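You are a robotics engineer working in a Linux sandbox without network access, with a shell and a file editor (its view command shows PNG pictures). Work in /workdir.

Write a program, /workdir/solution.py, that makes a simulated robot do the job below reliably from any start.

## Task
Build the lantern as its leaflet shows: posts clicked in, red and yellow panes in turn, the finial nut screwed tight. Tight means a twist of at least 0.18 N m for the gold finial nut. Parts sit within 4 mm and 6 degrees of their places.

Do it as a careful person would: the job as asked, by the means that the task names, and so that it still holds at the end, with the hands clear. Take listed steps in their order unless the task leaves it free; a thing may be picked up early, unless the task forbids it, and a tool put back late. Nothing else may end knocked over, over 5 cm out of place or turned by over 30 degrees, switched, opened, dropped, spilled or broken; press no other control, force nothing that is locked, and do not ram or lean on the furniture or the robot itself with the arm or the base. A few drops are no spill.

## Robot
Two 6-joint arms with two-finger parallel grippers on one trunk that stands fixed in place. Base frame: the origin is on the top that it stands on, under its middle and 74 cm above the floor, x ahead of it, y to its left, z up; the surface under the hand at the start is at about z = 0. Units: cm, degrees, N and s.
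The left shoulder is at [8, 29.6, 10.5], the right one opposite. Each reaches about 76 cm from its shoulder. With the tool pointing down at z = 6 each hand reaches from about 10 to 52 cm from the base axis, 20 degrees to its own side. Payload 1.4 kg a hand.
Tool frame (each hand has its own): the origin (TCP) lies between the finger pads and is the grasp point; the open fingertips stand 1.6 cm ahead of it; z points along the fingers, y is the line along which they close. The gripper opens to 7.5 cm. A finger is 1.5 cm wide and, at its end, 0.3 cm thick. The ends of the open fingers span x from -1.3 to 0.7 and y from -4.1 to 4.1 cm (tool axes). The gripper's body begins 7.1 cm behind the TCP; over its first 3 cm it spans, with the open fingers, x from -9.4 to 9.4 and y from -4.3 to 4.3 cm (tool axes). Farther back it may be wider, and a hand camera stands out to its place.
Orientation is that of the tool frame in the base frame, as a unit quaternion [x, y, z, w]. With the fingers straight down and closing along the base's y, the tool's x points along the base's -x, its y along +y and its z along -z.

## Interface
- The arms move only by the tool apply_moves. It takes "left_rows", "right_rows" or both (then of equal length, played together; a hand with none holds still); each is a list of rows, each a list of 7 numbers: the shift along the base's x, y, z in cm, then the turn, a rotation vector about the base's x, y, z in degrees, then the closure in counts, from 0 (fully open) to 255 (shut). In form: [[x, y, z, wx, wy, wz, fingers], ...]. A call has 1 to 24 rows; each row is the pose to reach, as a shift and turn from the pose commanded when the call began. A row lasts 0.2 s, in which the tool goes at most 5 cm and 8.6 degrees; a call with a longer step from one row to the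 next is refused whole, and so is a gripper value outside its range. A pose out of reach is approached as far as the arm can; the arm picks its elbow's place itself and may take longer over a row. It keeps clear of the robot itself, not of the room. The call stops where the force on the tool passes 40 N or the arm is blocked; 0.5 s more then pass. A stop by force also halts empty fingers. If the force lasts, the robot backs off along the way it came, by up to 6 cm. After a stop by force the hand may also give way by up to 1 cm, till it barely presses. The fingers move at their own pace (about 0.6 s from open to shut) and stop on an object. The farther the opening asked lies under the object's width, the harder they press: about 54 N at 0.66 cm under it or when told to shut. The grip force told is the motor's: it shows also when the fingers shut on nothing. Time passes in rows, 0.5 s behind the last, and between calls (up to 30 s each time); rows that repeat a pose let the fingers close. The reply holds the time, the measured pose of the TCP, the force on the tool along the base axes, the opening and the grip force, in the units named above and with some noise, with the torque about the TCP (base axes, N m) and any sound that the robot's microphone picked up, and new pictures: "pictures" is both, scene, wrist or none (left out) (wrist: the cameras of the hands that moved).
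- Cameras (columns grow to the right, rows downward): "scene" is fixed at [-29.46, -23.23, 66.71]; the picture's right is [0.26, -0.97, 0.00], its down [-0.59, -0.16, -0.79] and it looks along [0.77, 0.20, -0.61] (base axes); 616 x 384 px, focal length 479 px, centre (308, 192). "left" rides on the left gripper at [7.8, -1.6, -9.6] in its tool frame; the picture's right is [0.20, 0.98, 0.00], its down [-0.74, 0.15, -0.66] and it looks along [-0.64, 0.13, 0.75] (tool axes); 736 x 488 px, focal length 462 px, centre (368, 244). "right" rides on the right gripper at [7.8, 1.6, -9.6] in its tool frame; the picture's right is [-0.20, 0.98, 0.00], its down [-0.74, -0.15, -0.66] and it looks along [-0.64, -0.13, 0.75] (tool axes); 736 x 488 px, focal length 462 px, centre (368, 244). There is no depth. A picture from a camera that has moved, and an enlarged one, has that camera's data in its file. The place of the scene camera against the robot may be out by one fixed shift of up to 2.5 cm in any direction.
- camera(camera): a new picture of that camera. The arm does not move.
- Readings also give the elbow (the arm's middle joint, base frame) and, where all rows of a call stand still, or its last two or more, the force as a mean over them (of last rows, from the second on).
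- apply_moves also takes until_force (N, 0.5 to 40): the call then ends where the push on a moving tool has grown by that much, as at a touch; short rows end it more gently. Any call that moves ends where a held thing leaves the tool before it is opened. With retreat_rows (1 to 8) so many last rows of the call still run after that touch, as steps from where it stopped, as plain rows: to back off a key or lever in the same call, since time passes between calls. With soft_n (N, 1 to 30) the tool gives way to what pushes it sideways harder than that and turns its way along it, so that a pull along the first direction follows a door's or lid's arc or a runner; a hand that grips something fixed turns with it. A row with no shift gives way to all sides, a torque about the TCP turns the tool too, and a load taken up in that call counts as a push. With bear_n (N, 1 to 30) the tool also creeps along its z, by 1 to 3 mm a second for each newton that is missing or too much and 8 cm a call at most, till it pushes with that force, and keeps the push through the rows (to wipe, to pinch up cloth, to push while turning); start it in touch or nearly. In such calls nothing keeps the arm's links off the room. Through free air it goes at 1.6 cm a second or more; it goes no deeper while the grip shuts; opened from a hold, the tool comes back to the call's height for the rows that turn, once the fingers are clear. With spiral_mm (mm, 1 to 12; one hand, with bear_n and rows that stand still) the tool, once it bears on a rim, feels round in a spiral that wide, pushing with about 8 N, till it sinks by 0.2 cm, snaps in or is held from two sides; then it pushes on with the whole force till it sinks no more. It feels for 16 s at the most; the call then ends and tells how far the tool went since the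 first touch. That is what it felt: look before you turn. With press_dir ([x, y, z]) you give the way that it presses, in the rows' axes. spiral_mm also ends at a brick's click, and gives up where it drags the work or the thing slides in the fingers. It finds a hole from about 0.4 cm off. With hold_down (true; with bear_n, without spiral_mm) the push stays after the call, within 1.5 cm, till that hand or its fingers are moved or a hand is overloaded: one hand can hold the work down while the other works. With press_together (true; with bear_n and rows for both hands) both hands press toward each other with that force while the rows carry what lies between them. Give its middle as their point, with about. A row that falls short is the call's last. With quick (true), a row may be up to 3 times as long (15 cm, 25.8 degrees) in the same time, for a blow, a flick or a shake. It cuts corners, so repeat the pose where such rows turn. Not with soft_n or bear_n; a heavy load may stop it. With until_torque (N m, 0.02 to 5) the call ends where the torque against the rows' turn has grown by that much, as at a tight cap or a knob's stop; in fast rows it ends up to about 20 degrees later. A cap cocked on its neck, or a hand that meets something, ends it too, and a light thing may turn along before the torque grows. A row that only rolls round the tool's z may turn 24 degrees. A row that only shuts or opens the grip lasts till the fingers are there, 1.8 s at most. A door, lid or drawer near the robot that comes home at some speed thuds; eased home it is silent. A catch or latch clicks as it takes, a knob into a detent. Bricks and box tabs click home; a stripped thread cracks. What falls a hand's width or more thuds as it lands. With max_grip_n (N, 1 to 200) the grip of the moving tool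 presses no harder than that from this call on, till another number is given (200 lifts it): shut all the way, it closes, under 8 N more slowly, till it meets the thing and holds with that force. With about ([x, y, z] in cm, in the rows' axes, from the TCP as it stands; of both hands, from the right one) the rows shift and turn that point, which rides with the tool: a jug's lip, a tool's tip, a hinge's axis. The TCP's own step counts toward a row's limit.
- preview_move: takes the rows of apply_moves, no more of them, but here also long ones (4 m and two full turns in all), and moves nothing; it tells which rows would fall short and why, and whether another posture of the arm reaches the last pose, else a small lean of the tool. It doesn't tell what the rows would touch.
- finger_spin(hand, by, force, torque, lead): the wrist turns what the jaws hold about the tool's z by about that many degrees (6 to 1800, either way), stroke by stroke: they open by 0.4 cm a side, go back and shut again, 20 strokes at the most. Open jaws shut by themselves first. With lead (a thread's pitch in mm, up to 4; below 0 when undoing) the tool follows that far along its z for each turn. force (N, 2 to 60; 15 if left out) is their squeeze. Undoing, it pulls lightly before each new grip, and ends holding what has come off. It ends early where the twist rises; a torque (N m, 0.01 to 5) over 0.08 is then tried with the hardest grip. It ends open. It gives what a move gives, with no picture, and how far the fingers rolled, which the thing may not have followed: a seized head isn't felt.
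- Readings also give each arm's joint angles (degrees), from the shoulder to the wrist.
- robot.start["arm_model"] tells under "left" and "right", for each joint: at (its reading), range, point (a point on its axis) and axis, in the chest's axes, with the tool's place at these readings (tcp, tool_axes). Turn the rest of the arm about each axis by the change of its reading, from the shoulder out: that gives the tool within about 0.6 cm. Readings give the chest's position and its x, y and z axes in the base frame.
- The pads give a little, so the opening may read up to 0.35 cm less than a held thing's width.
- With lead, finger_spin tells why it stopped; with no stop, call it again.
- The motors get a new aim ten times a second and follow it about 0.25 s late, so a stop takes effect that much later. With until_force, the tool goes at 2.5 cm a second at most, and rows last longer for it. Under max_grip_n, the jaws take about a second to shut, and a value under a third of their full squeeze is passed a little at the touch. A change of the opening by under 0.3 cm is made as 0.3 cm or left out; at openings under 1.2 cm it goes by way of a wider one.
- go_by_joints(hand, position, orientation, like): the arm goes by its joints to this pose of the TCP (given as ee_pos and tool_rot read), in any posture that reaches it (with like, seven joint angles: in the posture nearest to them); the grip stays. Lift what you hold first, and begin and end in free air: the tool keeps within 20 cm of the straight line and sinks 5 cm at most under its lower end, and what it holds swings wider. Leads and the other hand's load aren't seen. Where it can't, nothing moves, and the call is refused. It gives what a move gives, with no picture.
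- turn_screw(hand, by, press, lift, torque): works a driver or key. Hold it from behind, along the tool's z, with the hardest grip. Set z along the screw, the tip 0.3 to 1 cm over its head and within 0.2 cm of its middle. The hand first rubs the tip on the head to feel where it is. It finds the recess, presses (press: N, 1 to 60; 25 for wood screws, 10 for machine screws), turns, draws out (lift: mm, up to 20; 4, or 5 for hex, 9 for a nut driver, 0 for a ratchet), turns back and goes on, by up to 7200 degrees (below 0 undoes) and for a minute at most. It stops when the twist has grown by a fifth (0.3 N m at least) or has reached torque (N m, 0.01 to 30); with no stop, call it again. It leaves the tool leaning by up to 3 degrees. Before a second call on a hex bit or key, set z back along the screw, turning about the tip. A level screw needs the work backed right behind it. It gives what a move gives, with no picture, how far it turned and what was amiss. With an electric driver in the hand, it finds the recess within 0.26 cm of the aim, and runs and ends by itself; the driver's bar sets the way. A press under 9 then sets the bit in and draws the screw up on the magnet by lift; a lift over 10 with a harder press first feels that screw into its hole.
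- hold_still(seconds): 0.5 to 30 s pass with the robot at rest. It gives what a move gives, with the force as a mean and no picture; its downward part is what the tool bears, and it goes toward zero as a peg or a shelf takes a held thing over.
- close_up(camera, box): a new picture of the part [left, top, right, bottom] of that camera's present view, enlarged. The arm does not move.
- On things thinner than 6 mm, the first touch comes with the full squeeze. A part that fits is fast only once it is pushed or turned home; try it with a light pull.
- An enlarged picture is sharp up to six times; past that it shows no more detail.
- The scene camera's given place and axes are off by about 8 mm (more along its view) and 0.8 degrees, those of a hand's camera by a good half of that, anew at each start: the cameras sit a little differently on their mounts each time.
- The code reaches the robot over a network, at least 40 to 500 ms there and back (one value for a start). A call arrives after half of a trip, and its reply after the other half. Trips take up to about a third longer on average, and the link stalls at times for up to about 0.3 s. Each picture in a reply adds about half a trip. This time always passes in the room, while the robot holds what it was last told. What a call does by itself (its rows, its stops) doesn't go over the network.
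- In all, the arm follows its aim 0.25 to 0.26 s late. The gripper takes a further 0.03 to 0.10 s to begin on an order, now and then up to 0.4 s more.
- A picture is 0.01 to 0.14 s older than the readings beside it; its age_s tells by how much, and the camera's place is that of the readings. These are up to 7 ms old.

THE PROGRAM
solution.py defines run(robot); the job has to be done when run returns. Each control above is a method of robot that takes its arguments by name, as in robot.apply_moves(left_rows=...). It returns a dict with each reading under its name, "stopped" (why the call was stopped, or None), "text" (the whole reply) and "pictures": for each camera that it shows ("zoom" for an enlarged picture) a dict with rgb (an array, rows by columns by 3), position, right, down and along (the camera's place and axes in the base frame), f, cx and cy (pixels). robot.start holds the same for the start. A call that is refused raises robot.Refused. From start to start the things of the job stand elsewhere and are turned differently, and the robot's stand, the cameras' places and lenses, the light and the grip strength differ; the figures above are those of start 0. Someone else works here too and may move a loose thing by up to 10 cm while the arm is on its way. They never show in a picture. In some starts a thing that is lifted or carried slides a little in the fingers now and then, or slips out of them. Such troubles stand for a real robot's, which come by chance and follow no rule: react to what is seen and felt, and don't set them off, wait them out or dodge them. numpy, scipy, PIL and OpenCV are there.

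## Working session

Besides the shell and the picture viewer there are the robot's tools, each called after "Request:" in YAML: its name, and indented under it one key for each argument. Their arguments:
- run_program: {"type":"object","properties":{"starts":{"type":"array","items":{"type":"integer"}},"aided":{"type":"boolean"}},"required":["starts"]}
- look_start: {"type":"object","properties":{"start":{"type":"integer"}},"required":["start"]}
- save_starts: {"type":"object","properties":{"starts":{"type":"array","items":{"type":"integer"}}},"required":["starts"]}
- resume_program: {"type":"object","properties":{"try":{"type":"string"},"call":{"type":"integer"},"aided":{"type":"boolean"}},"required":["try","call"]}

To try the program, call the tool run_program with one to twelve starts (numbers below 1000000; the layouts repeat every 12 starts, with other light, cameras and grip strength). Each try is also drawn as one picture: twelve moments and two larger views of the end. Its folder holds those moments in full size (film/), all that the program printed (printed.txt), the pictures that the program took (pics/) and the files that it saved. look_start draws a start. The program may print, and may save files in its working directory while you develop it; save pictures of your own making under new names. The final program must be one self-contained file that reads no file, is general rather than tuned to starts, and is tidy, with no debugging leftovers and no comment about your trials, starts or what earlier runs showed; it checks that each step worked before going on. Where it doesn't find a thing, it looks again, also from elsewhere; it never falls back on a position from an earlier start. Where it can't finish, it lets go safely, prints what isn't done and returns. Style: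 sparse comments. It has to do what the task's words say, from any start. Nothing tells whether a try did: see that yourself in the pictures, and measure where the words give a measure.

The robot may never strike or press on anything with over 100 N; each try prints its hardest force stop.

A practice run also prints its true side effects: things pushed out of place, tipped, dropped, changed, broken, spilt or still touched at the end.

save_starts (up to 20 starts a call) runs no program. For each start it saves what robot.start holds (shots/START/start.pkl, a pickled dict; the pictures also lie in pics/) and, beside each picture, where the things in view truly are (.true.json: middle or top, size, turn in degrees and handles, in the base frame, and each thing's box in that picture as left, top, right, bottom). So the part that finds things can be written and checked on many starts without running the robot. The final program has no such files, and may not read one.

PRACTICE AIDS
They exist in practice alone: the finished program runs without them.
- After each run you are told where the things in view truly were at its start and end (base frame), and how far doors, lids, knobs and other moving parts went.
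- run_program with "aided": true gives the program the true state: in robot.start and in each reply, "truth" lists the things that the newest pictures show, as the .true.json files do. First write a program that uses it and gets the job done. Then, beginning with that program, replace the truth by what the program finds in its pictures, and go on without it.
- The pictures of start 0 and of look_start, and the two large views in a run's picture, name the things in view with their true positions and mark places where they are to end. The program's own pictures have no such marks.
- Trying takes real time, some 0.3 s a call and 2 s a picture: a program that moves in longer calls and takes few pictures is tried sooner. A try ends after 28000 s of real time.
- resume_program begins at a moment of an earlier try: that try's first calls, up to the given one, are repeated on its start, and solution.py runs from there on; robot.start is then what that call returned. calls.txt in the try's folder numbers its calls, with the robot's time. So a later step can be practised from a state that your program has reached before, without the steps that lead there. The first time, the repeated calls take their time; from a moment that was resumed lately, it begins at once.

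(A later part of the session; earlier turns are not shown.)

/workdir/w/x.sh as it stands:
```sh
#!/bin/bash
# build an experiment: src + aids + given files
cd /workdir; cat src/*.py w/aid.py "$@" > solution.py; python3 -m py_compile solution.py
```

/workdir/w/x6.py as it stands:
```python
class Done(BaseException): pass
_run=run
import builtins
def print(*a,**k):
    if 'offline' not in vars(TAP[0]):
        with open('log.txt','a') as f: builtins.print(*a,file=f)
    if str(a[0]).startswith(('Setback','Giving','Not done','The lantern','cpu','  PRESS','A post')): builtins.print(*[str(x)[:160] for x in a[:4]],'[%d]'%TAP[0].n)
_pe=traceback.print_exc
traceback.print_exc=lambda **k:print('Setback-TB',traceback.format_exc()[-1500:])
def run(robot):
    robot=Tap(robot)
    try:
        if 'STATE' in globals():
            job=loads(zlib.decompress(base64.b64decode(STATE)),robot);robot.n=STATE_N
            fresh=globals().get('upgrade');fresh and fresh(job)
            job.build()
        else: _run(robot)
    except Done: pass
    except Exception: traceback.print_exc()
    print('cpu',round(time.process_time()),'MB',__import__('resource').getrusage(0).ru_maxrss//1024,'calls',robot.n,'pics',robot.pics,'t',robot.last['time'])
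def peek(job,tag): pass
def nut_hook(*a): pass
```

```bash
cd /workdir; cat src/d_arm.py
```

```text
# ------------------------------------------------------------ keeping clear

# Upright bodies of each thing: half sizes in x and y, bottom, top, corner radius. The widest ones are six-sided.
BULK = {
    "base": [(9.2, 9.2, 0, DECK, 9.2), (0.4, 0.4, 0, 14.3, 0.4)],
    "roof": [(9.2, 9.2, 0, 1.5, 9.2), (5.5, 5.5, 0, 2.1, 5.5), (3, 3, 0, 2.9, 3), (1.8, 1.8, 0, 3.7, 1.8)],
    "post": [(0.68, 0.68, 0, 9, 0.68)], "red": [(2.55, 0.2, 0, 9.1, 0)], "yellow": [(2.55, 0.2, 0, 9.1, 0)],
    "ring": [(2.07, 2.07, 0, 4.4, 2.07)], "nut": [(1.4, 1.4, 0, 3.7, 1.4)],
    "post rack": [(6, 9.5, 0, 2, 0)], "pane rack": [(8, 9.5, 0, 2, 0)],
    "trunk": [(5.3, 5.3, 0, 11, 5.3), (3, 3, 0, 150, 3)], "shoulder": [(5, 5, 0, 15, 5), (5.5, 10, 0, 1, 0), (5.5, 11, 4, 6, 3)]}
BIG = ("base", "roof", "post rack", "pane rack")
PANE_BALLS = [(x, 0, z, 0.35) for x in np.linspace(-2.25, 2.25, 6) for z in np.linspace(0.35, 8.7, 8)]
CARGO = {kind: np.array(balls, float) for kind, balls in {
    "post": [(0, 0, z, 0.7) for z in np.linspace(0.7, 8.3, 9)], "red": PANE_BALLS, "yellow": PANE_BALLS,
    "ring": [(*p, 1) for p in lathe([(1, 1.2), (3.4, 1.2)], 6)], "nut": [(0, 0, 1, 1.5), (0, 0, 2.5, 1.2)],
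    "roof": [(*p, 0.8) for p in np.r_[lathe([(0.7, 8.4)], 30), lathe([(0.7, 5.5), (0.7, 2.5)], 12)]]}.items()}
FINGER_BALLS = np.array([
    (x, t / 2, z, max(t / 2, 0.25)) for z, back, front, t, n in [
        (1.35, -0.6, 0.3, 0.35, 3), (0.8, -1.1, 0.45, 0.45, 3), (0.2, -1.7, 0.45, 0.55, 4), (-0.5, -2.4, 0.35, 0.7, 4),
        (-1.3, -3.1, 0.2, 0.9, 4), (-2.2, -4, 0, 1.2, 4), (-3.2, -5, -0.2, 1.5, 4), (-4.3, -6.3, -0.4, 1.9, 4),
        (-5.6, -8.8, -0.6, 2.2, 5)] for x in np.linspace(back, front, n)])
HAND_BALLS = np.array([(x, y, -7.9, 1.7) for x in (-8, -5.6, -3.2, -0.8) for y in (-5, -2.6, 0, 2.6, 5)]
                      + [(-4.4, 0, z, 3.5) for z in (-11, -14, -17, -20)] + [(x, 0, -12, 1.5) for x in (1, 3.5, 6)])
EASY = rad([(-88, -50, 40, 5, -64, -111), (88, 50, 150, 82, 64, 111)])
LEVER = np.array([45, 42, 35, 22, 18, 12])


def gap_to(thing, P):
    """Distance of points from a thing's bodies."""
    X = np.abs(apply(inv(thing.world()), P.reshape(-1, 3)) + (0, 0, 100)) - (0, 0, 100)
    best = np.full(len(X), 99.)
    for hx, hy, z0, z1, r in BULK[thing.kind]:
        a, b = X[:, 0] - hx + r, X[:, 1] - hy + r
        side = np.hypot(np.maximum(a, 0), np.maximum(b, 0)) + np.minimum(np.maximum(a, b), 0) - r
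        if r > 9:
            side = np.maximum(0.866 * X[:, 0] + 0.5 * X[:, 1], X[:, 1]) - 0.88 * r
        end = np.maximum(z0 - X[:, 2], X[:, 2] - z1)
        best = np.minimum(best, np.hypot(np.maximum(side, 0), np.maximum(end, 0)) + np.minimum(np.maximum(side, end), 0))
    return best.reshape(P.shape[:-1])


def extent(things, margin=0):
    """Corners of boxes round the things."""
    return np.concatenate([apply(t.world(), block(2 * (hx + margin), 2 * (hy + margin), z0 - margin, z1 + margin))
                           for t in things for hx, hy, z0, z1, _ in BULK[t.kind]])


def fence_round(points):
    return ConvexHull(np.asarray(points)[:, :2]).equations


def inside(fence, P):
    return -(P[..., :2] @ fence[:, :2].T + fence[:, 2]).max(-1)


class Room:
    """What is known to stand about, and the fences within which nothing else does."""

    def __init__(self, robot):
        self.arms = [Arm(robot, name, self) for name in HANDS]
        self.left, self.right = self.arms
        self.things, self.lost, self.seats = [], [], []
        self.fixed = [Node("trunk", np.eye(4))] + [Node("shoulder", pose(arm.root * (1, 1, 0))) for arm in self.arms]
        self.home = []
        for arm in self.arms:
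            P, r = arm.balls(arm.q[None])
            self.home.append(np.concatenate([P[0] + r[:, None] * d for d in lathe([(0, 1)], 8)]))
        self.home = np.concatenate(self.home)
        self.kit, self.floor, self.whim = np.zeros((0, 3)), 14.3, 0
        self.widen([])

    def widen(self, things):
        """Takes the ground under these things into the fences."""
        for thing in things:
            hx, hy, _, _, r = BULK[thing.kind][0]
            rim = lathe([(0, r + 2.5)], 12) if r else rounded(2 * hx + 5, 2 * hy + 5, 2.5, 0, 1)
            self.kit = np.r_[self.kit, apply(thing.world(), rim)]
        ground, low = np.r_[self.kit, block(20, 52, 0, 1, (2, 0))], self.home[self.home[:, 2] < 20]
        self.ground_fence, self.low_fence = fence_round(ground), fence_round(np.r_[ground, low[low[:, 0] > 25]])
        self.sides = (self.kit[:, 1] + 2).min(initial=-43.3), (self.kit[:, 1] - 2).max(initial=45)
        self.high_fence = fence_round(np.r_[self.kit, self.home, block(30, 78, 0, 1), block(1, 50, 0, 1, (58, 0))])

    def of(self, *kinds):
        return [t for t in self.things if t.kind in kinds]

    def obstacles(self):
        """All that stands about; a big thing that is lost counts where it was last seen."""
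        return self.things + self.fixed + [t for t in self.lost if t.chain()[-1].kind in BIG and t.place.any()]

    def family(self, thing):
        return [t for t in self.things if thing in t.chain()]

    def lose(self, part):
        """Notes that a part is not where it was thought to be."""
        part.attach(None)
        self.things.remove(part)
        self.lost.append(part)
        self.unseat(part)

    def unseat(self, part):
        for seat in self.seats:
            if seat.part is part:
                seat.part = None

    def other(self, arm):
        return self.right if arm is self.left else self.left

    def in_sight(self):
        return self.things + [n for arm in self.arms for n in (arm.camera, *arm.shape(arm.width))]


# -------------------------------------------------------------------- arms

class Arm:
    """One arm. Its readings differ from the truth: `hand` is the best estimate of the true tool pose."""

    def __init__(self, robot, name, room):
        self.robot, self.name, self.room = robot, name, room
        self.root = np.add(robot.start["arm_model"][name]["point"][0], robot.start["chest position"])
        self.root[2] = robot.start["chest position"][2]
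        self.hand = Node("palm", np.eye(4))
        self.zero, self.tool, self.shift, self.skew = np.zeros(6), np.eye(4), np.zeros(3), np.eye(3)
        self.held, self.span, self.closure = None, 0, 0
        self.lens = np.array([robot.start["pictures"][name][k] for k in ("cx", "cy", "f")])
        self.read(robot.start)
        self.command, self.ahead = self.reading.copy(), deg(self.q[0])
        self.mount = inv(self.reading) @ camera_pose(robot.start["pictures"][name])
        self.camera = Node("lens", self.mount, self.hand)
        self.random, self.clicked = np.random.default_rng(1), False

    def read(self, reply):
        get = lambda key: np.array(reply[f"{self.name}_{key}"], float)
        self.reading = pose(get("ee_pos"), Rotation.from_quat(get("tool_rot")).as_matrix())
        self.width, self.force, self.torque = float(get("width")), get("contact_force"), get("ft_torque")
        self.put(inverse(self.root, self.reading)[0])

    def shape(self, width):
        """The hand and its fingers at this opening."""
        return [self.hand] + [Node("finger", pose((0, s * width / 2, 0), np.diag([1., s, 1])), self.hand) for s in (1, -1)]

    def put(self, q):
        self.q, self.hand.T = q, self.true(q)[0]

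    def true(self, q):
        T, joints = forward(self.root, q + self.zero)
        T = T @ self.tool
        return pose(T[..., :3, 3] + self.shift, self.skew @ T[..., :3, :3]), joints

    def trust(self):
        """Keeps what a fit found about the hand's pose."""
        T = self.true(self.q)[0]
        self.shift = self.shift + self.hand.place - T[:3, 3]
        self.skew = expm(logm(self.hand.T[:3, :3] @ T[:3, :3].T @ self.skew))

    def solve(self, T):
        return inverse(self.root, pose(T[..., :3, 3] - self.shift, self.skew.T @ T[..., :3, :3]) @ inv(self.tool), self.zero)

    def to_read(self, T):
        """What the readings will show when the tool is truly at T."""
        return forward(self.root, self.solve(T)[0])[0]

    def balls(self, q, width=None, cargo=True):
        """Balls that fill the arm and what it carries; the arm's own big ones come first."""
        T, joints = self.true(q)
        width = self.width if width is None else width
        F = FINGER_BALLS + (0, width / 2, 0, 0)
        local = [[(*self.mount[:3, 3] - 1.2 * self.mount[:3, 2], 2.6)], HAND_BALLS, F, F * (1, -1, 1, 1)]
        if cargo and self.held:
            local.append(np.c_[apply(self.held.T, CARGO[self.held.kind][:, :3]), CARGO[self.held.kind][:, 3]])
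        local = np.concatenate(local)
        shoulder, elbow, pitch, wrist = joints
        limbs = [a + s * (b - a) for a, b, ss in ((shoulder, elbow, (0.5, 0.75, 1)), (elbow, pitch, (0.2, 0.4, 0.6, 0.8, 1)),
                                                  (pitch, wrist, (0.5, 1))) for s in ss]
        limbs.append(wrist + 6.5 * unit(np.cross(wrist - pitch, np.cross(UP, shoulder - self.root))))
        P = np.concatenate([np.stack(limbs, -2), apply(T, local[:, :3])], -2)
        return P, np.r_[np.full(len(limbs), 4.), local[:, 3]]

    def clearance(self, q, width=None, cargo=True, skip=(), beside=None):
        """For each posture the room around the arm in cm, less a share that grows away from the fingertips.

        beside: postures of the other arm to reckon with, if not its present one.
        """
        if len(q) > 500:
            return np.concatenate([self.clearance(half, width, cargo, skip, beside) for half in np.array_split(q, 2)])
        P, r = self.balls(q, width, cargo)
        room, big = self.room, r > 1.45
        grown = r + 0.8 * big
        gap = P[..., 2] - room.floor + 0.5 * (r < 0.27)
        for thing in room.obstacles():
            if thing not in skip and self.hand not in thing.chain():
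                E = extent([thing])
                near = (np.abs(P - (E.max(0) + E.min(0)) / 2) < np.ptp(E, axis=0) / 2 + grown[:, None] + 4).all(-1)
                gap[near] = np.minimum(gap[near], gap_to(thing, P[near]))
        ground, low, high = (inside(fence, P) for fence in (room.ground_fence, room.low_fence, room.high_fence))
        z = P[..., 2]
        fence = np.min([np.maximum(ground, z - 6.5), np.maximum(low + np.maximum(z - 8, 0) / 3, z - 21), high], 0) + 2
        fence[:, :3] = 99
        elbow_y = P[:, 2, 1] - np.outer((0, 4), np.cos(q[:, 1] + q[:, 2]) * np.sin(q[:, 0]))
        elbow_in = np.minimum(elbow_y - room.sides[0], room.sides[1] - elbow_y).min(0) - 4.2 - 3.5 * np.abs(np.cos(q[:, 0]))
        wrist_out = ((P[:, 9] - self.root) * turn(2, q[:, 0])[:, :, 0]).sum(1)
        upper, lens = unit(P[:, 2] - P[:, 0]), P[:, 11] - P[:, 2]
        lens_out = norm(lens - upper * np.clip((lens * upper).sum(1), -UPPER, 0)[:, None], axis=1) - 6.3
        gap = np.minimum(gap, fence) - grown
        gap = np.min([np.where(big | (gap > 0), gap, 10 * gap).min(-1), 4 * elbow_in, wrist_out - 6, 3 * lens_out], 0)
        other = room.other(self)
        for posture in [other.q] if beside is None else beside:
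            Q, s = other.balls(posture[None])
            mine, theirs = (np.flatnonzero((k > 1.75) | (np.arange(len(k)) % 4 == 0)) for k in (r, s))
            between = cdist(P[:, mine].reshape(-1, 3), Q[0, theirs]) - s[theirs]
            gap = np.minimum(gap, (between.min(1).reshape(len(q), -1) - r[mine]).min(1) - 2.5)
        return gap

    def connect(self, ends):
        """Postures from one end to the other, clear of everything and high where they can be; or None."""
        tight = np.minimum(self.clearance(ends) - 0.25, 1.5)

        def free(a, b):
            q = a + np.linspace(0, 1, int(norm((b - a) * LEVER) / 1.3) + 2)[:, None] * (b - a)
            need = np.minimum(1.5, (tight + 0.12 * norm((q[:, None] - ends) * LEVER, axis=2)).min(1))
            return all((self.clearance(q[k::3]) > need[k::3]).all() for k in range(min(3, len(q))))

        if norm((ends[1] - ends[0]) * LEVER) < 12 and free(*ends):
            return ends
        for scatter in (0.25, 0.5):
            s = np.clip(self.random.uniform(-0.3, 1.3, (400, 1)), 0, 1).repeat(6, 1)
            s[::3, 0] = self.random.permutation(s[::3, 0])
            q = ends[0] + s * (ends[1] - ends[0]) + self.random.normal(0, scatter, (400, 6)) * self.random.uniform(0.1, 1, (400, 1))
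            q = np.clip(q, LOW + 0.08, HIGH - 0.08)[(np.abs(q[:, 4]) < 1.3) & (q[:, 2] > 0.6)]
            q = np.r_[ends, q[self.clearance(q) > 2]]
            low = np.clip(16.5 - self.lowest(q), 0, 12) / 3
            cost = (norm((q[:, None] - q) * LEVER, axis=2) + 3) * (1 + np.maximum(low[:, None], low))
            checked = set()
            for _ in range(40):
                before = dijkstra(cost, indices=1, return_predecessors=True)[1]
                if before[0] < 0:
                    break
                path = [0]
                while path[-1] != 1:
                    path.append(before[path[-1]])
                for a, b in zip(path, path[1:]):
                    if (a, b) not in checked and not free(q[a], q[b]):
                        cost[a, b] = cost[b, a] = 0
                        break
                    checked.add((a, b))
                else:
                    return q[path]

    def way_out(self, q):
        """Short steps from a posture to one that is high up and has room around it."""
        way, gap = [q], self.clearance(q[None])[0]
        while len(way) < 25 and (gap < 2.5 or self.lowest(way[-1][None])[0] < 16):
            q = way[-1] + 2 * unit(self.random.normal(size=(80, 6))) / LEVER
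            room = deg(np.minimum(q - LOW, HIGH - q).min(1))
            gaps = np.minimum(self.clearance(q), self.clearance((q + way[-1]) / 2) + 0.2)
            score = np.where((gaps > min(gap - 0.05, 1.5)) & (room > 2), 2 * np.minimum(gaps, 3) + self.lowest(q), -np.inf)
            if not np.isfinite(score.max()):
                break
            way.append(q[np.argmax(score)])
            gap = gaps[np.argmax(score)]
        return np.array(way)

    def route(self, goal):
        path = self.connect(np.array([self.q, goal]))
        if path is not None:
            return path
        for _ in range(3):
            out, back = self.way_out(self.q), self.way_out(goal)
            path = self.connect(np.array([out[-1], back[-1]]))
            if path is not None:
                return np.r_[out[:-1], path, back[-2::-1]]
        raise Trouble(f"no clear way for the {self.name} arm")

    def play(self, poses, **options):
        """Runs the commanded poses as rows; tells whether all of them ran."""
        poses = list(poses)
        while poses:
            cm, degrees = apart(self.command, poses[0])
            poses[:1] = line(self.command, poses[0], int(max(cm / 4.5, degrees / 8)) + 1)
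            part, poses = poses[:24], poses[24:]
            rows = [[*(T[:3, 3] - self.command[:3, 3]).tolist(), *deg(logm(T[:3, :3] @ self.command[:3, :3].T)).tolist(),
                     self.closure] for T in part]
            self.reply = self.robot.apply_moves(**{self.name + "_rows": rows}, **options)
            for arm in self.room.arms:
                arm.read(self.reply)
            self.clicked |= any(word in self.reply["text"] for word in ("snap", "click"))
            cut = bool(self.reply["stopped"]) or "out of reach" in self.reply["text"]
            cm, degrees = apart(self.reading, part[-1])
            lost = cut or cm > 2.5 or degrees > 8 or "now the measured" in self.reply["text"]
            self.command = self.reading.copy() if lost else part[-1].copy()
            on_cut(self) if cut else 0  #D
            if self.held and self.closure == 255:
                self.check_hold()
            if cut:
                return False
        return True

    def check_hold(self):
        """If the part has slipped out, opens the fingers at once: they may have shut on something else."""
        if "left the tool" in self.reply["text"]:
            self.read(self.robot.hold_still(seconds=1))
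        if self.width < self.span / 2:
            part, self.held = self.held, None
            self.room.lose(part)
            self.jaws(self.span + 1.5)
            raise Trouble(f"the {part.kind} slipped out of the fingers")

    def travel(self, T, midway=None, path=None):
        """Through free air to the true pose T. midway is called before the hand comes down among the things."""
        if apart(self.hand.T, T)[0] > 12:
            self.shift, self.skew = np.zeros(3), np.eye(3)
        goal, room = self.solve(T)
        if room < 0:
            raise Trouble(f"out of the {self.name} arm's reach")
        path, q = self.route(goal) if path is None else path, []
        path[0], path[-1], self.command = self.q, goal, self.reading.copy()
        for a, b in zip(path, path[1:]):
            fine = forward(self.root, a + np.linspace(0, 1, 41)[:, None] * (b - a))[0]
            steps = np.array([apart(A, B) for A, B in zip(fine, fine[1:])]).max(0) * 40
            n = int(max(steps / (3.6, 7.5))) + 1
            q += list(a + np.arange(1, n + 1)[:, None] / n * (b - a))
        k = max(np.flatnonzero(self.lowest(np.array(q)) > 11.5), default=-1) + 1
        poses = forward(self.root, np.array(q))[0]
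        for leg, then in ((poses[:k], midway), (poses[k:], None)) if midway and 0 < k < len(q) else ((poses, None),):
            if not self.play(leg):
                raise Trouble(f"the {self.name} arm was stopped on its way")
            if then:
                then()

    def travel_to_one(self, poses, midway=None):
        """To the first of these poses that there is a way to; tells whether there was one."""
        for _ in range(3):
            if not len(poses):
                break
            try:
                path = self.route(self.solve(poses[0])[0])
            except Trouble:
                poses = poses[norm(poses[:, :3, 3] - poses[0, :3, 3], axis=1) > 8]
            else:
                self.travel(poses[0], midway, path)
                return True
        return False

    def parking(self):
        return pose(self.root * (1, 1, 0) + rz(self.ahead) @ (21, 0, 33), pointing(self.ahead, 45))

    def rise(self):
        """Straight up from the start pose, and into parking."""
        self.slide(pose(self.hand.place * (1, 1, 0) + (0, 0, 18.5), pointing(0, 16)))
        self.park()

    def park(self):
        if apart(self.hand.T, self.parking())[0] > 3:
            self.travel(self.parking())
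        if not self.held and self.closure < 255:
            self.jaws(0)

    def make_room(self):
        """Parks, or else goes to the nearest posture that leaves the other arm a way to its parking."""
        other, q = self.room.other(self), self.random.uniform(*EASY, (6000, 6))
        q = q[self.lowest(q) > 15.5]
        q = q[self.clearance(q, beside=np.linspace(other.q, other.solve(other.parking())[0], 7)) > 2]
        q = q[np.argsort(norm((q - self.q) * LEVER, axis=1))]
        self.travel_to_one(np.r_[self.parking()[None], self.true(q)[0]])

    def slide(self, T, step=1.5, **options):
        """Straight to the true pose T."""
        goal = self.to_read(T)
        cm, degrees = apart(self.command, goal)
        return self.play(line(self.command, goal, int(max(cm / step, degrees / 6)) + 1), **options)

    def nudge(self, d, step=1.5, **options):
        """Shifts the commanded pose."""
        return self.play(line(self.command, shifted(self.command, d), int(norm(d) / step) + 1), **options)

    def swing(self, T, centre, degrees, **options):
        """Round an upright axis, to the true pose T turned by so many degrees."""
        angles = np.linspace(self.turned(T), degrees, int(abs(degrees - self.turned(T)) / 7) + 2)[1:]
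        return self.play(self.to_read(orbit(T, centre, angles)), **options)

    def turned(self, T):
        return deg(logm(self.hand.T[:3, :3] @ T[:3, :3].T)[2])

    def lag(self):
        """How much higher the tool stands than it is told to."""
        return self.reading[2, 3] - self.command[2, 3]

    def settle(self, T, within=0.08, tries=3):
        """To the true pose T, making up for the joints' give; tells whether nothing stopped it."""
        for _ in range(tries):
            goal = self.to_read(T)
            miss, twist = goal[:3, 3] - self.reading[:3, 3], logm(goal[:3, :3] @ self.reading[:3, :3].T)
            if norm(miss) < within and deg(norm(twist)) < 1:
                break
            aim = pose(self.command[:3, 3] + miss, expm(twist) @ self.command[:3, :3])
            self.play(line(self.command, aim, int(max(norm(miss), deg(norm(twist)) / 4)) + 1))
            if self.reply["stopped"]:
                return False
        return True

    def steady(self, T):
        """Like settle, but finer, and for the lower end of the held part."""
        goal, tip = self.to_read(T), self.held.T[:3, 3]
        for _ in range(7):
            miss, twist = apply(goal, tip) - apply(self.reading, tip), logm(goal[:3, :3] @ self.reading[:3, :3].T)
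            askew = deg(norm(twist)) > 1
            if norm(miss * (1, 1, 0.5)) < 0.06 and not askew:
                break
            R = expm(twist * askew) @ self.command[:3, :3]
            aim = pose(apply(self.command, tip) + 0.7 * miss - R @ tip, R)
            if not self.play(line(self.command, aim, int(max(norm(miss), deg(norm(twist)) / 4)) + 1)):
                break

    def jaws(self, width, **options):
        self.closure = int(round(255 * np.clip(1 - width / 7.5, 0, 1)))
        self.play([self.command], **options)

    def look(self, around=None):
        """A picture from the hand's camera, enlarged round some points if they are given."""
        if around is not None:
            C = apply(inv(self.camera.world()), around)
            uv = self.lens[:2] + self.lens[2] * C[:, :2] / np.maximum(C[:, 2:], 1)
            size = 2 * self.lens[:2]
            half = size / 2 * np.clip(((np.ptp(uv, axis=0) + 30) / size).max(), 0.2, 1)
            middle = np.clip((uv.min(0) + uv.max(0)) / 2, half, size - half)
            if half[0] < 0.4 * size[0]:
                box = np.r_[np.ceil(middle - half), np.floor(middle + half)].astype(int).tolist()
                return View(self.robot.close_up(camera=self.name, box=box)["pictures"]["zoom"], self.camera)
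        return View(self.robot.camera(camera=self.name)["pictures"][self.name], self.camera)

    def sees(self, T, points, wide=False):
        """For each pose of the hand, which points are in its picture and not behind its shut or wide open fingers."""
        C = apply(inv(T @ self.camera.T), points)
        u, v = np.moveaxis(self.lens[:2] + self.lens[2] * C[..., :2] / np.maximum(C[..., 2:], 1), -1, 0)
        edge = np.where(np.abs(u - 368) < 85, 410, 140) if wide else np.minimum(150 + np.abs(u - 380), 420)
        return (C[..., 2] > 3) & (u > 30) & (u < 700) & (v > 30) & (v < edge)

    def lowest(self, q):
        P, r = self.balls(q)
        return (P[..., 2] - r).min(1)

    def lookouts(self, point):
        """Some postures from which the point is in the picture."""
        q = self.random.uniform(*EASY, (30000, 6))
        T = self.true(q)[0]
        seen = (self.sees(T, [point]) | self.sees(T, [point], True))[:, 0]
        return q[seen & (T[:, 2, 3] > 5) & (T[:, 0, 3] > 0) & (norm(T[:, :3, 3] - point, axis=1) < 48)][:2000]

    def viewpoints(self, point, distances=(24, 34), pixel=(368, 120), sway=(90, 20), n=3000):
        """Reachable, clear poses from which the point shows near this pixel."""
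        rnd = self.random
        R = (pointing(heading(point - self.root) + rnd.uniform(-100, 100, n), rnd.uniform(-30, 60, n))
             @ turn(0, rnd.normal(0, 0.25, n)))
        uv = (np.array(pixel) + rnd.uniform(-1, 1, (n, 2)) * sway - self.lens[:2]) / self.lens[2]
        sight = apply(self.camera.T, unit(np.c_[uv, np.ones(n)]) * rnd.uniform(*distances, (n, 1)))
        T = pose(point - np.einsum("nij,nj->ni", R, sight), R)
        q, room = self.solve(T)
        ok = (room > 6) & (np.abs(q[:, 4]) < 1.2)
        T, q = T[ok], q[ok]
        ok = self.clearance(q) > 2 if len(q) else []
        return T[ok], q[ok]
```

```bash
cd /workdir; cat src/e_plan.py; sed -n 262,282p src/g_job.py
```

```text
# ------------------------------------------------------ grasps and regrasps

class Hold:
    """One way to grip a part. Pinches: height on the part, offset across it, depth along the fingers, merit.

    use: "final" if it will do for the lantern, "stopover" if it won't, "fallen" if it is only for a part that lies about.
    low: how far below the pinch the fingertips may feel for the table.
    """

    def __init__(self, pinches, width, opening, grip, leans=(-65, 65), headings=(0,), liked=10, rolls=(0,), use="final", low=0):
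        self.width, self.opening, self.grip, self.use, self.low = width, opening, grip, use, low
        found = [(pose((x, 0, z), pointing(a, lean)) @ pose((0, 0, -depth), rz(roll)), merit - abs(lean - liked) / 15 - abs(roll) / 5)
                 for z, x, depth, merit in pinches for lean in range(leans[0], leans[1] + 1, 5) for a in headings for roll in rolls]
        self.poses, self.merit = (np.array(column) for column in zip(*found))
        self.height = pinches[0][0]


PANE_HOLDS = [Hold([(z, x, 0.4, merit - abs(x) / 2) for z, merit in ((8.1, 0), (8.7, -1.5)) for x in (-1.2, -0.6, 0, 0.6, 1.2)],
                   0.39, 2.4, 40),
              Hold([(7.9, 0, 0.3, 0)], 5.06, 6.8, 12, headings=(90,), use="stopover"),
              Hold([(z, 0, 1.6, z / 4 - 5) for z in (7.9, 6.2, 4.5, 2.9, 1.2)], 5.06, 6.8, 20, (-130, 130), (90,), use="fallen", low=0.2),
              Hold([(z, 0, 0.9, 0) for z in (7.9, 6.2, 4.5, 2.9, 1.2)], 5.06, 6.8, 20, (-150, 150), (90,), use="fallen"),
              Hold([(z, x, 0.7, -1) for z, x in ((1, 0), (1, -1.7), (1, 1.7), (4.5, -1.7), (4.5, 1.7), (8.1, -1.7), (8.1, 1.7))],
                   0.39, 2, 40, (-180, 175), use="fallen")]
HOLDS = {"post": [Hold([(7.9, 0, 0.1, 0)], 1.35, 3.4, 200),
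                  Hold([(z, 0, 1.15, -3 - abs(z - 6)) for z in (6, 7.9, 4, 2)], 1.3, 2.7, 200, (-150, 150), use="fallen", low=0.2)],
         "red": PANE_HOLDS, "yellow": PANE_HOLDS,
         "ring": [Hold([(3.2, 0, 0.7, 0), (3.7, 0, 0.9, -1)], 4, 6.4, 20),
                  Hold([(2.6, 0, 0.7, -3)], 4, 6.4, 20, (-140, 140), liked=0, use="fallen")],
         "roof": [Hold([(3.3, 0, 0.9, 0)], 3.7, 6, 200, headings=(0, 15, 30, 45))],
         "nut": [Hold([(0.9, 0, 1.2, 0), (1.1, 0, 1.1, -0.5)], 2.7, 4.6, 200, (10, 35), liked=20, low=0.6),
                 Hold([(0.9, 0, 1.2, 5)], 2.8, 5.2, 30, (-140, 140), liked=0, rolls=(-16, 0, 16), use="stopover")]}
TURNS = {"post": 36, "red": 2, "yellow": 2, "ring": 36, "roof": 6, "nut": 36}
FIRST_TURN, LIFTS = 60, pose([(0, 0, 1.5), (0, 0, 3)])
Plan = namedtuple("Plan", "score arm hold grasp pick place seat")


def alike(kind):
    """The turns about a part's axis that change nothing."""
    return pose(R=rz(np.arange(TURNS[kind]) * 360 / TURNS[kind]))


def backed(T, cm):
    return T @ pose((0, 0, -cm))


def weakest(*scores):
    """A chain's score: near that of its weakest link, but the others count a little."""
    return 2 - 3 * np.logaddexp.reduce(-np.array(scores) / 3)


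class Seat:
    """A place for a part, on a holder or on the table.

    way: shifts from there on the way in. mouth: how much higher the part rests if it misses.
    poses: the part's allowed poses in the seat's frame. settled: the pose that it takes once let go.
    turns: angles through which the hand has to turn the part there.
    """

    def __init__(self, kind, holder, T, way, mouth=0, poses=None, settled=None, turns=()):
        self.kind, self.holder, self.node = kind, holder, Node(None, T, holder)
        self.way, self.mouth, self.settled, self.turns = np.array(way, float), mouth, settled, turns
        self.part, self.loose = None, False
        self.poses = alike(kind) if poses is None else poses

    def takes(self, part):
        """Whether the seat is empty and made for such a part; a rack's slots take panes of either colour."""
        return not self.part and (part.kind == self.kind or part.kind == "yellow" and self.holder.kind == "pane rack")

    def twin(self):
        """The same place, as a stopover."""
        return Seat(self.kind, self.holder, self.node.T, self.way, self.mouth)

    def shifts(self):
        return self.way @ self.holder.world()[:3, :3].T if self.holder else self.way

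    def moves(self):
        return [*pose(self.shifts()), *(orbit(np.eye(4), self.node.place, a) for a in self.turns)]


def lantern_seats(base, arms):
    """The places of the parts, in the order of the leaflet. Slots near a shoulder come first, as they may need a stopover."""
    seats = [Seat("ring", base, pose((0, 0, DECK)), [(0, 0, 13.5), (0, 0, 12.2)], ROD_TOP - DECK)]
    seats += [Seat("post", base, pose(R=rz(a)) @ pose((CIRCLE, 0, 1.4)), [(0, 0, 3.2), (0, 0, 1.6)], 1.2)
              for a in range(0, 360, 60)]
    for kind, first in (("red", 30), ("yellow", 90)):
        slots = [Seat(kind, base, pose(R=rz(a)) @ pose((APOTHEM, 0, 1.1), rz(90)),
                      [rz(a) @ (2.6, 0, 2.5), (0, 0, 2.3), (0, 0, 1.9)], 1.5) for a in range(first, 360, 120)]
        seats += sorted(slots, key=lambda slot: min(norm(slot.node.place - arm.root) for arm in arms))
    return seats + [Seat("roof", base, pose((0, 0, ROOF_SEAT)), [(0, 0, 6.2), (0, 0, 4.6)], 3.65),
                    Seat("nut", base, pose((0, 0, ROD_TOP - 0.3)), [(0, 0, 2.2), (0, 0, 0.9)], 0.3,
                         turns=(30, -30, -FIRST_TURN))]


def rack_seats(rack):
    if rack.kind == "post rack":
        return [Seat("post", rack, pose((x, y, 0.8)), [(0, 0, 3.2), (0, 0, 1.6)], 1.2) for x in (-3.5, 3.5) for y in (-7, 0, 7)]
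    return [Seat("red", rack, pose((x, y, 0.5)), [(0, 0, 3.5), (0, 0, 1.9)], 1.5) for x, y in RACK_SLOTS]


class Planner:
    """Chooses arm and grasp, and where no single grasp will do, a place to set the part down in between."""

    def __init__(self, room, part):
        self.room, self.part = room, part
        self.holds = [hold for hold in HOLDS[part.kind] if hold.use != "fallen" or part.parent is None]

    def ease(self, arm, hold, T, moves):
        """For tool poses T that hold the part, how easy it is to come, hold and leave; -inf where it can't."""
        over = shifted(T, 0.5 * UP) if hold.low and hold.use == "fallen" else T
        stages = [(over, hold.opening, 0), (backed(T, 2.5), hold.opening, 0.3), (backed(T, 5), hold.opening, 0.5)]
        stages += [(over, hold.width, 0.25)] + [(move @ T, hold.width, 0) for move in moves]
        solved, other = [arm.solve(S) for S, _, _ in stages], self.room.other(arm)
        parked = [other.solve(other.parking())[0]]
        room, bent = np.min([r for _, r in solved], 0), np.abs(solved[0][0])
        tips = apply(T, block(1.3, hold.opening + 0.6, 1.5, 1.55, (0.1, 0)))[..., 2].min(-1)
        from_above = (T[..., 2, 2] < -0.2) & (tips > (-1 if hold.low else 0.1))
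        ok = np.nonzero((room > 1) & (bent[..., 0] < 1.65) & (bent[..., 4] < 1.25) & from_above)
        gap, least = np.full(len(ok[0]), 1.2), -0.6 - min(self.room.whim, 0.6)
        for k, ((q, _), (_, width, more)) in enumerate(zip(solved, stages)):
            live = gap > least
            if live.any():
                gap[live] = np.minimum(gap[live], arm.clearance(q[ok][live], width, False, [self.part], parked[:k == 2]) - more)
        score, last_resort = np.full(room.shape, -np.inf), (gap < 0.05) | (room[ok] < 3)
        score[ok] = np.where(gap > least, 3 * gap + np.minimum(room[ok], 12) / 4 - bent[ok][:, 4] - 10 * last_resort, -np.inf)
        return score

    def options(self, poses, moves=LIFTS, among=None, final=False):
        """For each arm and hold: the ease of each grasp with the part in the best of these poses, and the tool's pose."""
        found = {}
        for arm in self.room.arms:
            for hold in self.holds:
                T = poses[None] @ hold.poses[:, None]
                score = np.full(T.shape[:2], -np.inf)
                wanted = np.isfinite(among[arm, hold][0]) if among else np.ones(len(T), bool)
                if wanted.any() and (hold.use == "final" or not final):
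                    score[wanted] = self.ease(arm, hold, T[wanted], moves)
                found[arm, hold] = score.max(1), T[np.arange(len(T)), score.argmax(1)]
        return found

    def as_held(self, arm, hold, seat):
        """The best way into a seat with the grasp that the hand has now."""
        T = seat.node.world() @ seat.poses @ inv(self.part.T)
        score = self.ease(arm, hold, T, seat.moves())
        return Plan(score.max(), arm, hold, None, None, T[score.argmax()], seat)

    def link(self, picks, places, seat):
        plans = []
        for (arm, hold), (a, pick) in picks.items():
            b, place = places[arm, hold]
            score = hold.merit + a + b + arm.random.normal(0, self.room.whim, len(a))
            k = np.argmax(score)
            plans.append(Plan(score[k], arm, hold, hold.poses[k], pick[k], place[k], seat))
        return max(plans, key=lambda plan: plan.score)

    def into(self, seat, picks=None, final=False):
        return self.options(seat.node.world() @ seat.poses, seat.moves(), picks, final)

    def out_of(self, T):
        return self.options(T @ alike(self.part.kind))

    def in_place(self, seat):
        """The best grasp of the part as it sits in its seat."""
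        picks = self.options(self.part.world() @ alike(self.part.kind), seat.moves()[1:], final=True)
        return self.link(picks, picks, seat)

    def direct(self, seat):
        self.picks = self.out_of(self.part.world())
        return self.link(self.picks, self.into(seat, self.picks, True), seat)

    def detour(self, seat, spares):
        """The first move of the best chain of two or three."""
        end, stops = self.into(seat, final=True), []
        for spare in spares:
            leave = self.out_of(spare.node.world() @ (spare.poses[0] if spare.settled is None else spare.settled))
            stops.append((self.link(self.picks, self.into(spare, self.picks), spare), leave, self.link(leave, end, seat).score))
        chains = [(weakest(first.score, last), first) for first, _, last in stops]
        if max((score for score, _ in chains), default=-np.inf) < 2:
            for second, _, last in stops:
                if np.isfinite(last):
                    come = self.into(second.seat)
                    chains += [(weakest(first.score, self.link(leave, come, None).score, last) - 1, first) for first, leave, _ in stops]
        score, first = max(chains, key=lambda chain: chain[0], default=(-np.inf, None))
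        return first and first._replace(score=score)

    def openness(self, P):
        """Rates places on the table by the room round them and by how easy they are to reach."""
        room = self.room
        gap = np.min([gap_to(t, P) - 2 * (extent([t])[:, 2].max() > 5) for t in room.obstacles() if t is not self.part], 0)
        gap = np.minimum(gap, inside(room.ground_fence, P) - 2)
        reach = np.min([np.abs(norm(P[..., :2] - arm.root[:2], axis=-1) - 31) for arm in room.arms], 0)
        return gap, np.minimum(gap, 12) - np.maximum(reach - 7, 0) / 2

    def free_spots(self, n):
        P = spots(np.arange(12, 54, 2), np.arange(-36, 37, 2), 0.5)
        gap, score = self.openness(P)
        score, found = np.where(gap > 3, score, -np.inf), []
        while len(found) < n and np.isfinite(score.max()):
            found.append(P[np.argmax(score)] * (1, 1, 0))
            score[norm(P - found[-1], axis=1) < 7] = -np.inf
        return found

    def pushes(self, n=3000):
        """Level pushes of the part toward open table: where the fingertips start, their shift, and what it is worth."""
        room, part, random = self.room, self.part, self.room.left.random
        B, r = apply(part.world(), CARGO[part.kind][:, :3]), CARGO[part.kind][:, 3]
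        way, length = rz(random.uniform(0, 360, n))[:, :, 0], random.uniform(3, 14, (n, 1))
        met = B[random.integers(len(B), size=n)]
        behind = met[:, None] - way[:, None] * np.arange(0.5, 11, 0.25)[:, None]
        tip = behind[np.arange(n), np.argmax(gap_to(part, behind) > 1.2, 1)]
        tip[:, 2] = np.maximum(met[:, 2] - 0.3, 0.25)
        moved = B + (way * length)[:, None, None] * np.linspace(0, 1, 7)[:, None, None]
        gap = np.min([gap_to(t, moved) - r for t in room.obstacles() if t is not part], 0).min(2)
        jammed = np.maximum(min(gap[0, 0], 0) - gap.min(1), 0)
        to_go = cdist(moved[:, -1].mean(1), self.free_spots(6) or [B[0]]).min(1)
        worth = (np.minimum(self.openness(moved[:, -1] * (1, 1, 0))[1].min(1), 4) / 2 - to_go / 2 - 6 * jammed
                 - norm(np.cross(met - B.mean(0), way), axis=1) + random.normal(0, room.whim, n))
        return tip, way * (length + 0.8), worth

    def shove(self):
        """The best push that an arm can do with its fingers shut: arm, first pose and shift; or None."""
        tips, shifts, worths = self.pushes()
        strokes, k = [], np.repeat(np.argsort(-worths)[:1200], 25)
        for arm in self.room.arms:
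            other, draw = self.room.other(arm), lambda a, b: arm.random.uniform(a, b, len(k))
            R = pointing(heading(tips[k] - arm.root) + draw(-120, 120), draw(-40, 65)) @ turn(0, draw(-0.6, 0.6))
            T, shift, worth = pose(tips[k] - 1.6 * R[:, :, 2], R), shifts[k], worths[k] - R[:, 2, 2]
            stages = [(shifted(T, s * shift + z * UP), [self.part]) for s, z in ((1, 0.4), (0.6, 0.4), (0.3, 0.4), (1, 3))]
            for S, skip in [(backed(shifted(T, 0.4 * UP), cm), []) for cm in (0, 2.5, 5)] + stages:
                q, space = arm.solve(S)
                worth[(space < 3) | (np.abs(q[:, 0]) > 1.65) | (np.abs(q[:, 4]) > 1.2)] = -np.inf
                live = np.flatnonzero(np.isfinite(worth))
                if len(live):
                    gap = arm.clearance(q[live], 0, False, skip, [other.solve(other.parking())[0]])
                    worth[live] += np.where(gap > -0.2, np.minimum(gap, 1) - 1, -np.inf) / 2
            strokes.append((worth.max(), arm, T[worth.argmax()], shift[worth.argmax()]))
        best = max(strokes, key=lambda stroke: stroke[0])
        return best[1:] if np.isfinite(best[0]) else None

    def table_seats(self, many, tilts=(90,)):
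        """Places on the table; a post or pane is put down with one of these tilts, and comes to lie flat."""
        kind, seats, way = self.part.kind, [], [(0, 0, 3), (0, 0, 1)]
        for spot in self.free_spots(12 if many else 4):
            arm = min(self.room.arms, key=lambda arm: norm(spot - arm.root))
            turned = [pose(spot, rz(heading(arm.root - spot) + a)) for a in (range(0, 360, 40) if many else (0, 70, -70))]
            if kind == "roof" or kind == "ring" and self.part.axis[2] > 0.7:
                seats.append(Seat(kind, None, pose(spot), way))
            elif kind in ("ring", "nut"):
                tipped = [pose((0, 0, 0.43 * BULK[kind][0][0]), rz(a) @ ry(t)) for t in (-26, 26) for a in range(0, 360, 15)]
                seats.append(Seat(kind, None, pose(spot), way, poses=np.array(tipped), settled=np.eye(4)))
                rims = [np.eye(4)] + [pose((0, 0, 1.05), ry(30))] * (kind == "ring")
                poses = np.concatenate([T @ LYING[kind] @ TWOFOLD for T in rims])
                seats += [Seat(kind, None, T, way, poses=poses, settled=LYING[kind]) for T in turned]
            else:
                poses = np.concatenate([pose(LYING[kind][:3, 3] + z * UP, ry(t - 90) @ LYING[kind][:3, :3]) @ TWOFOLD
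                                        for t in tilts for z in (0, 0.8)[:1 + (kind != "post")]])
                seats += [Seat(kind, None, T @ TWOFOLD[1], way, poses=poses, settled=LYING[kind]) for T in turned]
        return seats
            wanted = wanted @ pose(R=rz(heading((inv(wanted) @ now)[:3, 0])))
        return lambda d=(0, 0, 0): shifted(seat.node.world() @ wanted @ inv(part.T), d)

    def sight(self, arm, holder, cm):
        """Both hands look at the held part and at where it is to go."""
        fit = self.fix([arm, self.room.other(arm)], holder, cm)
        if fit.support([arm.held])[0] < 0.4:
            raise Trouble(f"the {arm.held.kind} is not seen well in the fingers")

    def hover(self, plan, goal, aside=(0, 0)):
        """Brings the part just over the mouth of its seat, or a little aside of it; gives the goal so shifted."""
        arm, over = plan.arm, plan.seat.shifts()[-1]
        for _ in range(4):
            arm.settle(goal(over), 0.1, 2)
            before = arm.hand.place - goal(over)[:3, 3]
            self.sight(arm, plan.seat.holder, 0.5)
            print("  miss", np.round(apart(arm.hand.T, goal(over)), 2), true_of(self, arm.held), true_of(self, plan.seat.holder))  #D
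            if norm(arm.hand.place - goal(over)[:3, 3] - before) < 0.25 and apart(arm.hand.T, goal(over))[1] < 2:
                break
        aside = rz(heading(arm.hand.place - self.room.other(arm).camera.place))[:, :2] @ aside
        arm.steady(goal(over + aside))
```

```bash
cd /workdir; cp -r src w/src_bak19
w/x.sh w/x6.py
```

```text
(no output)
```

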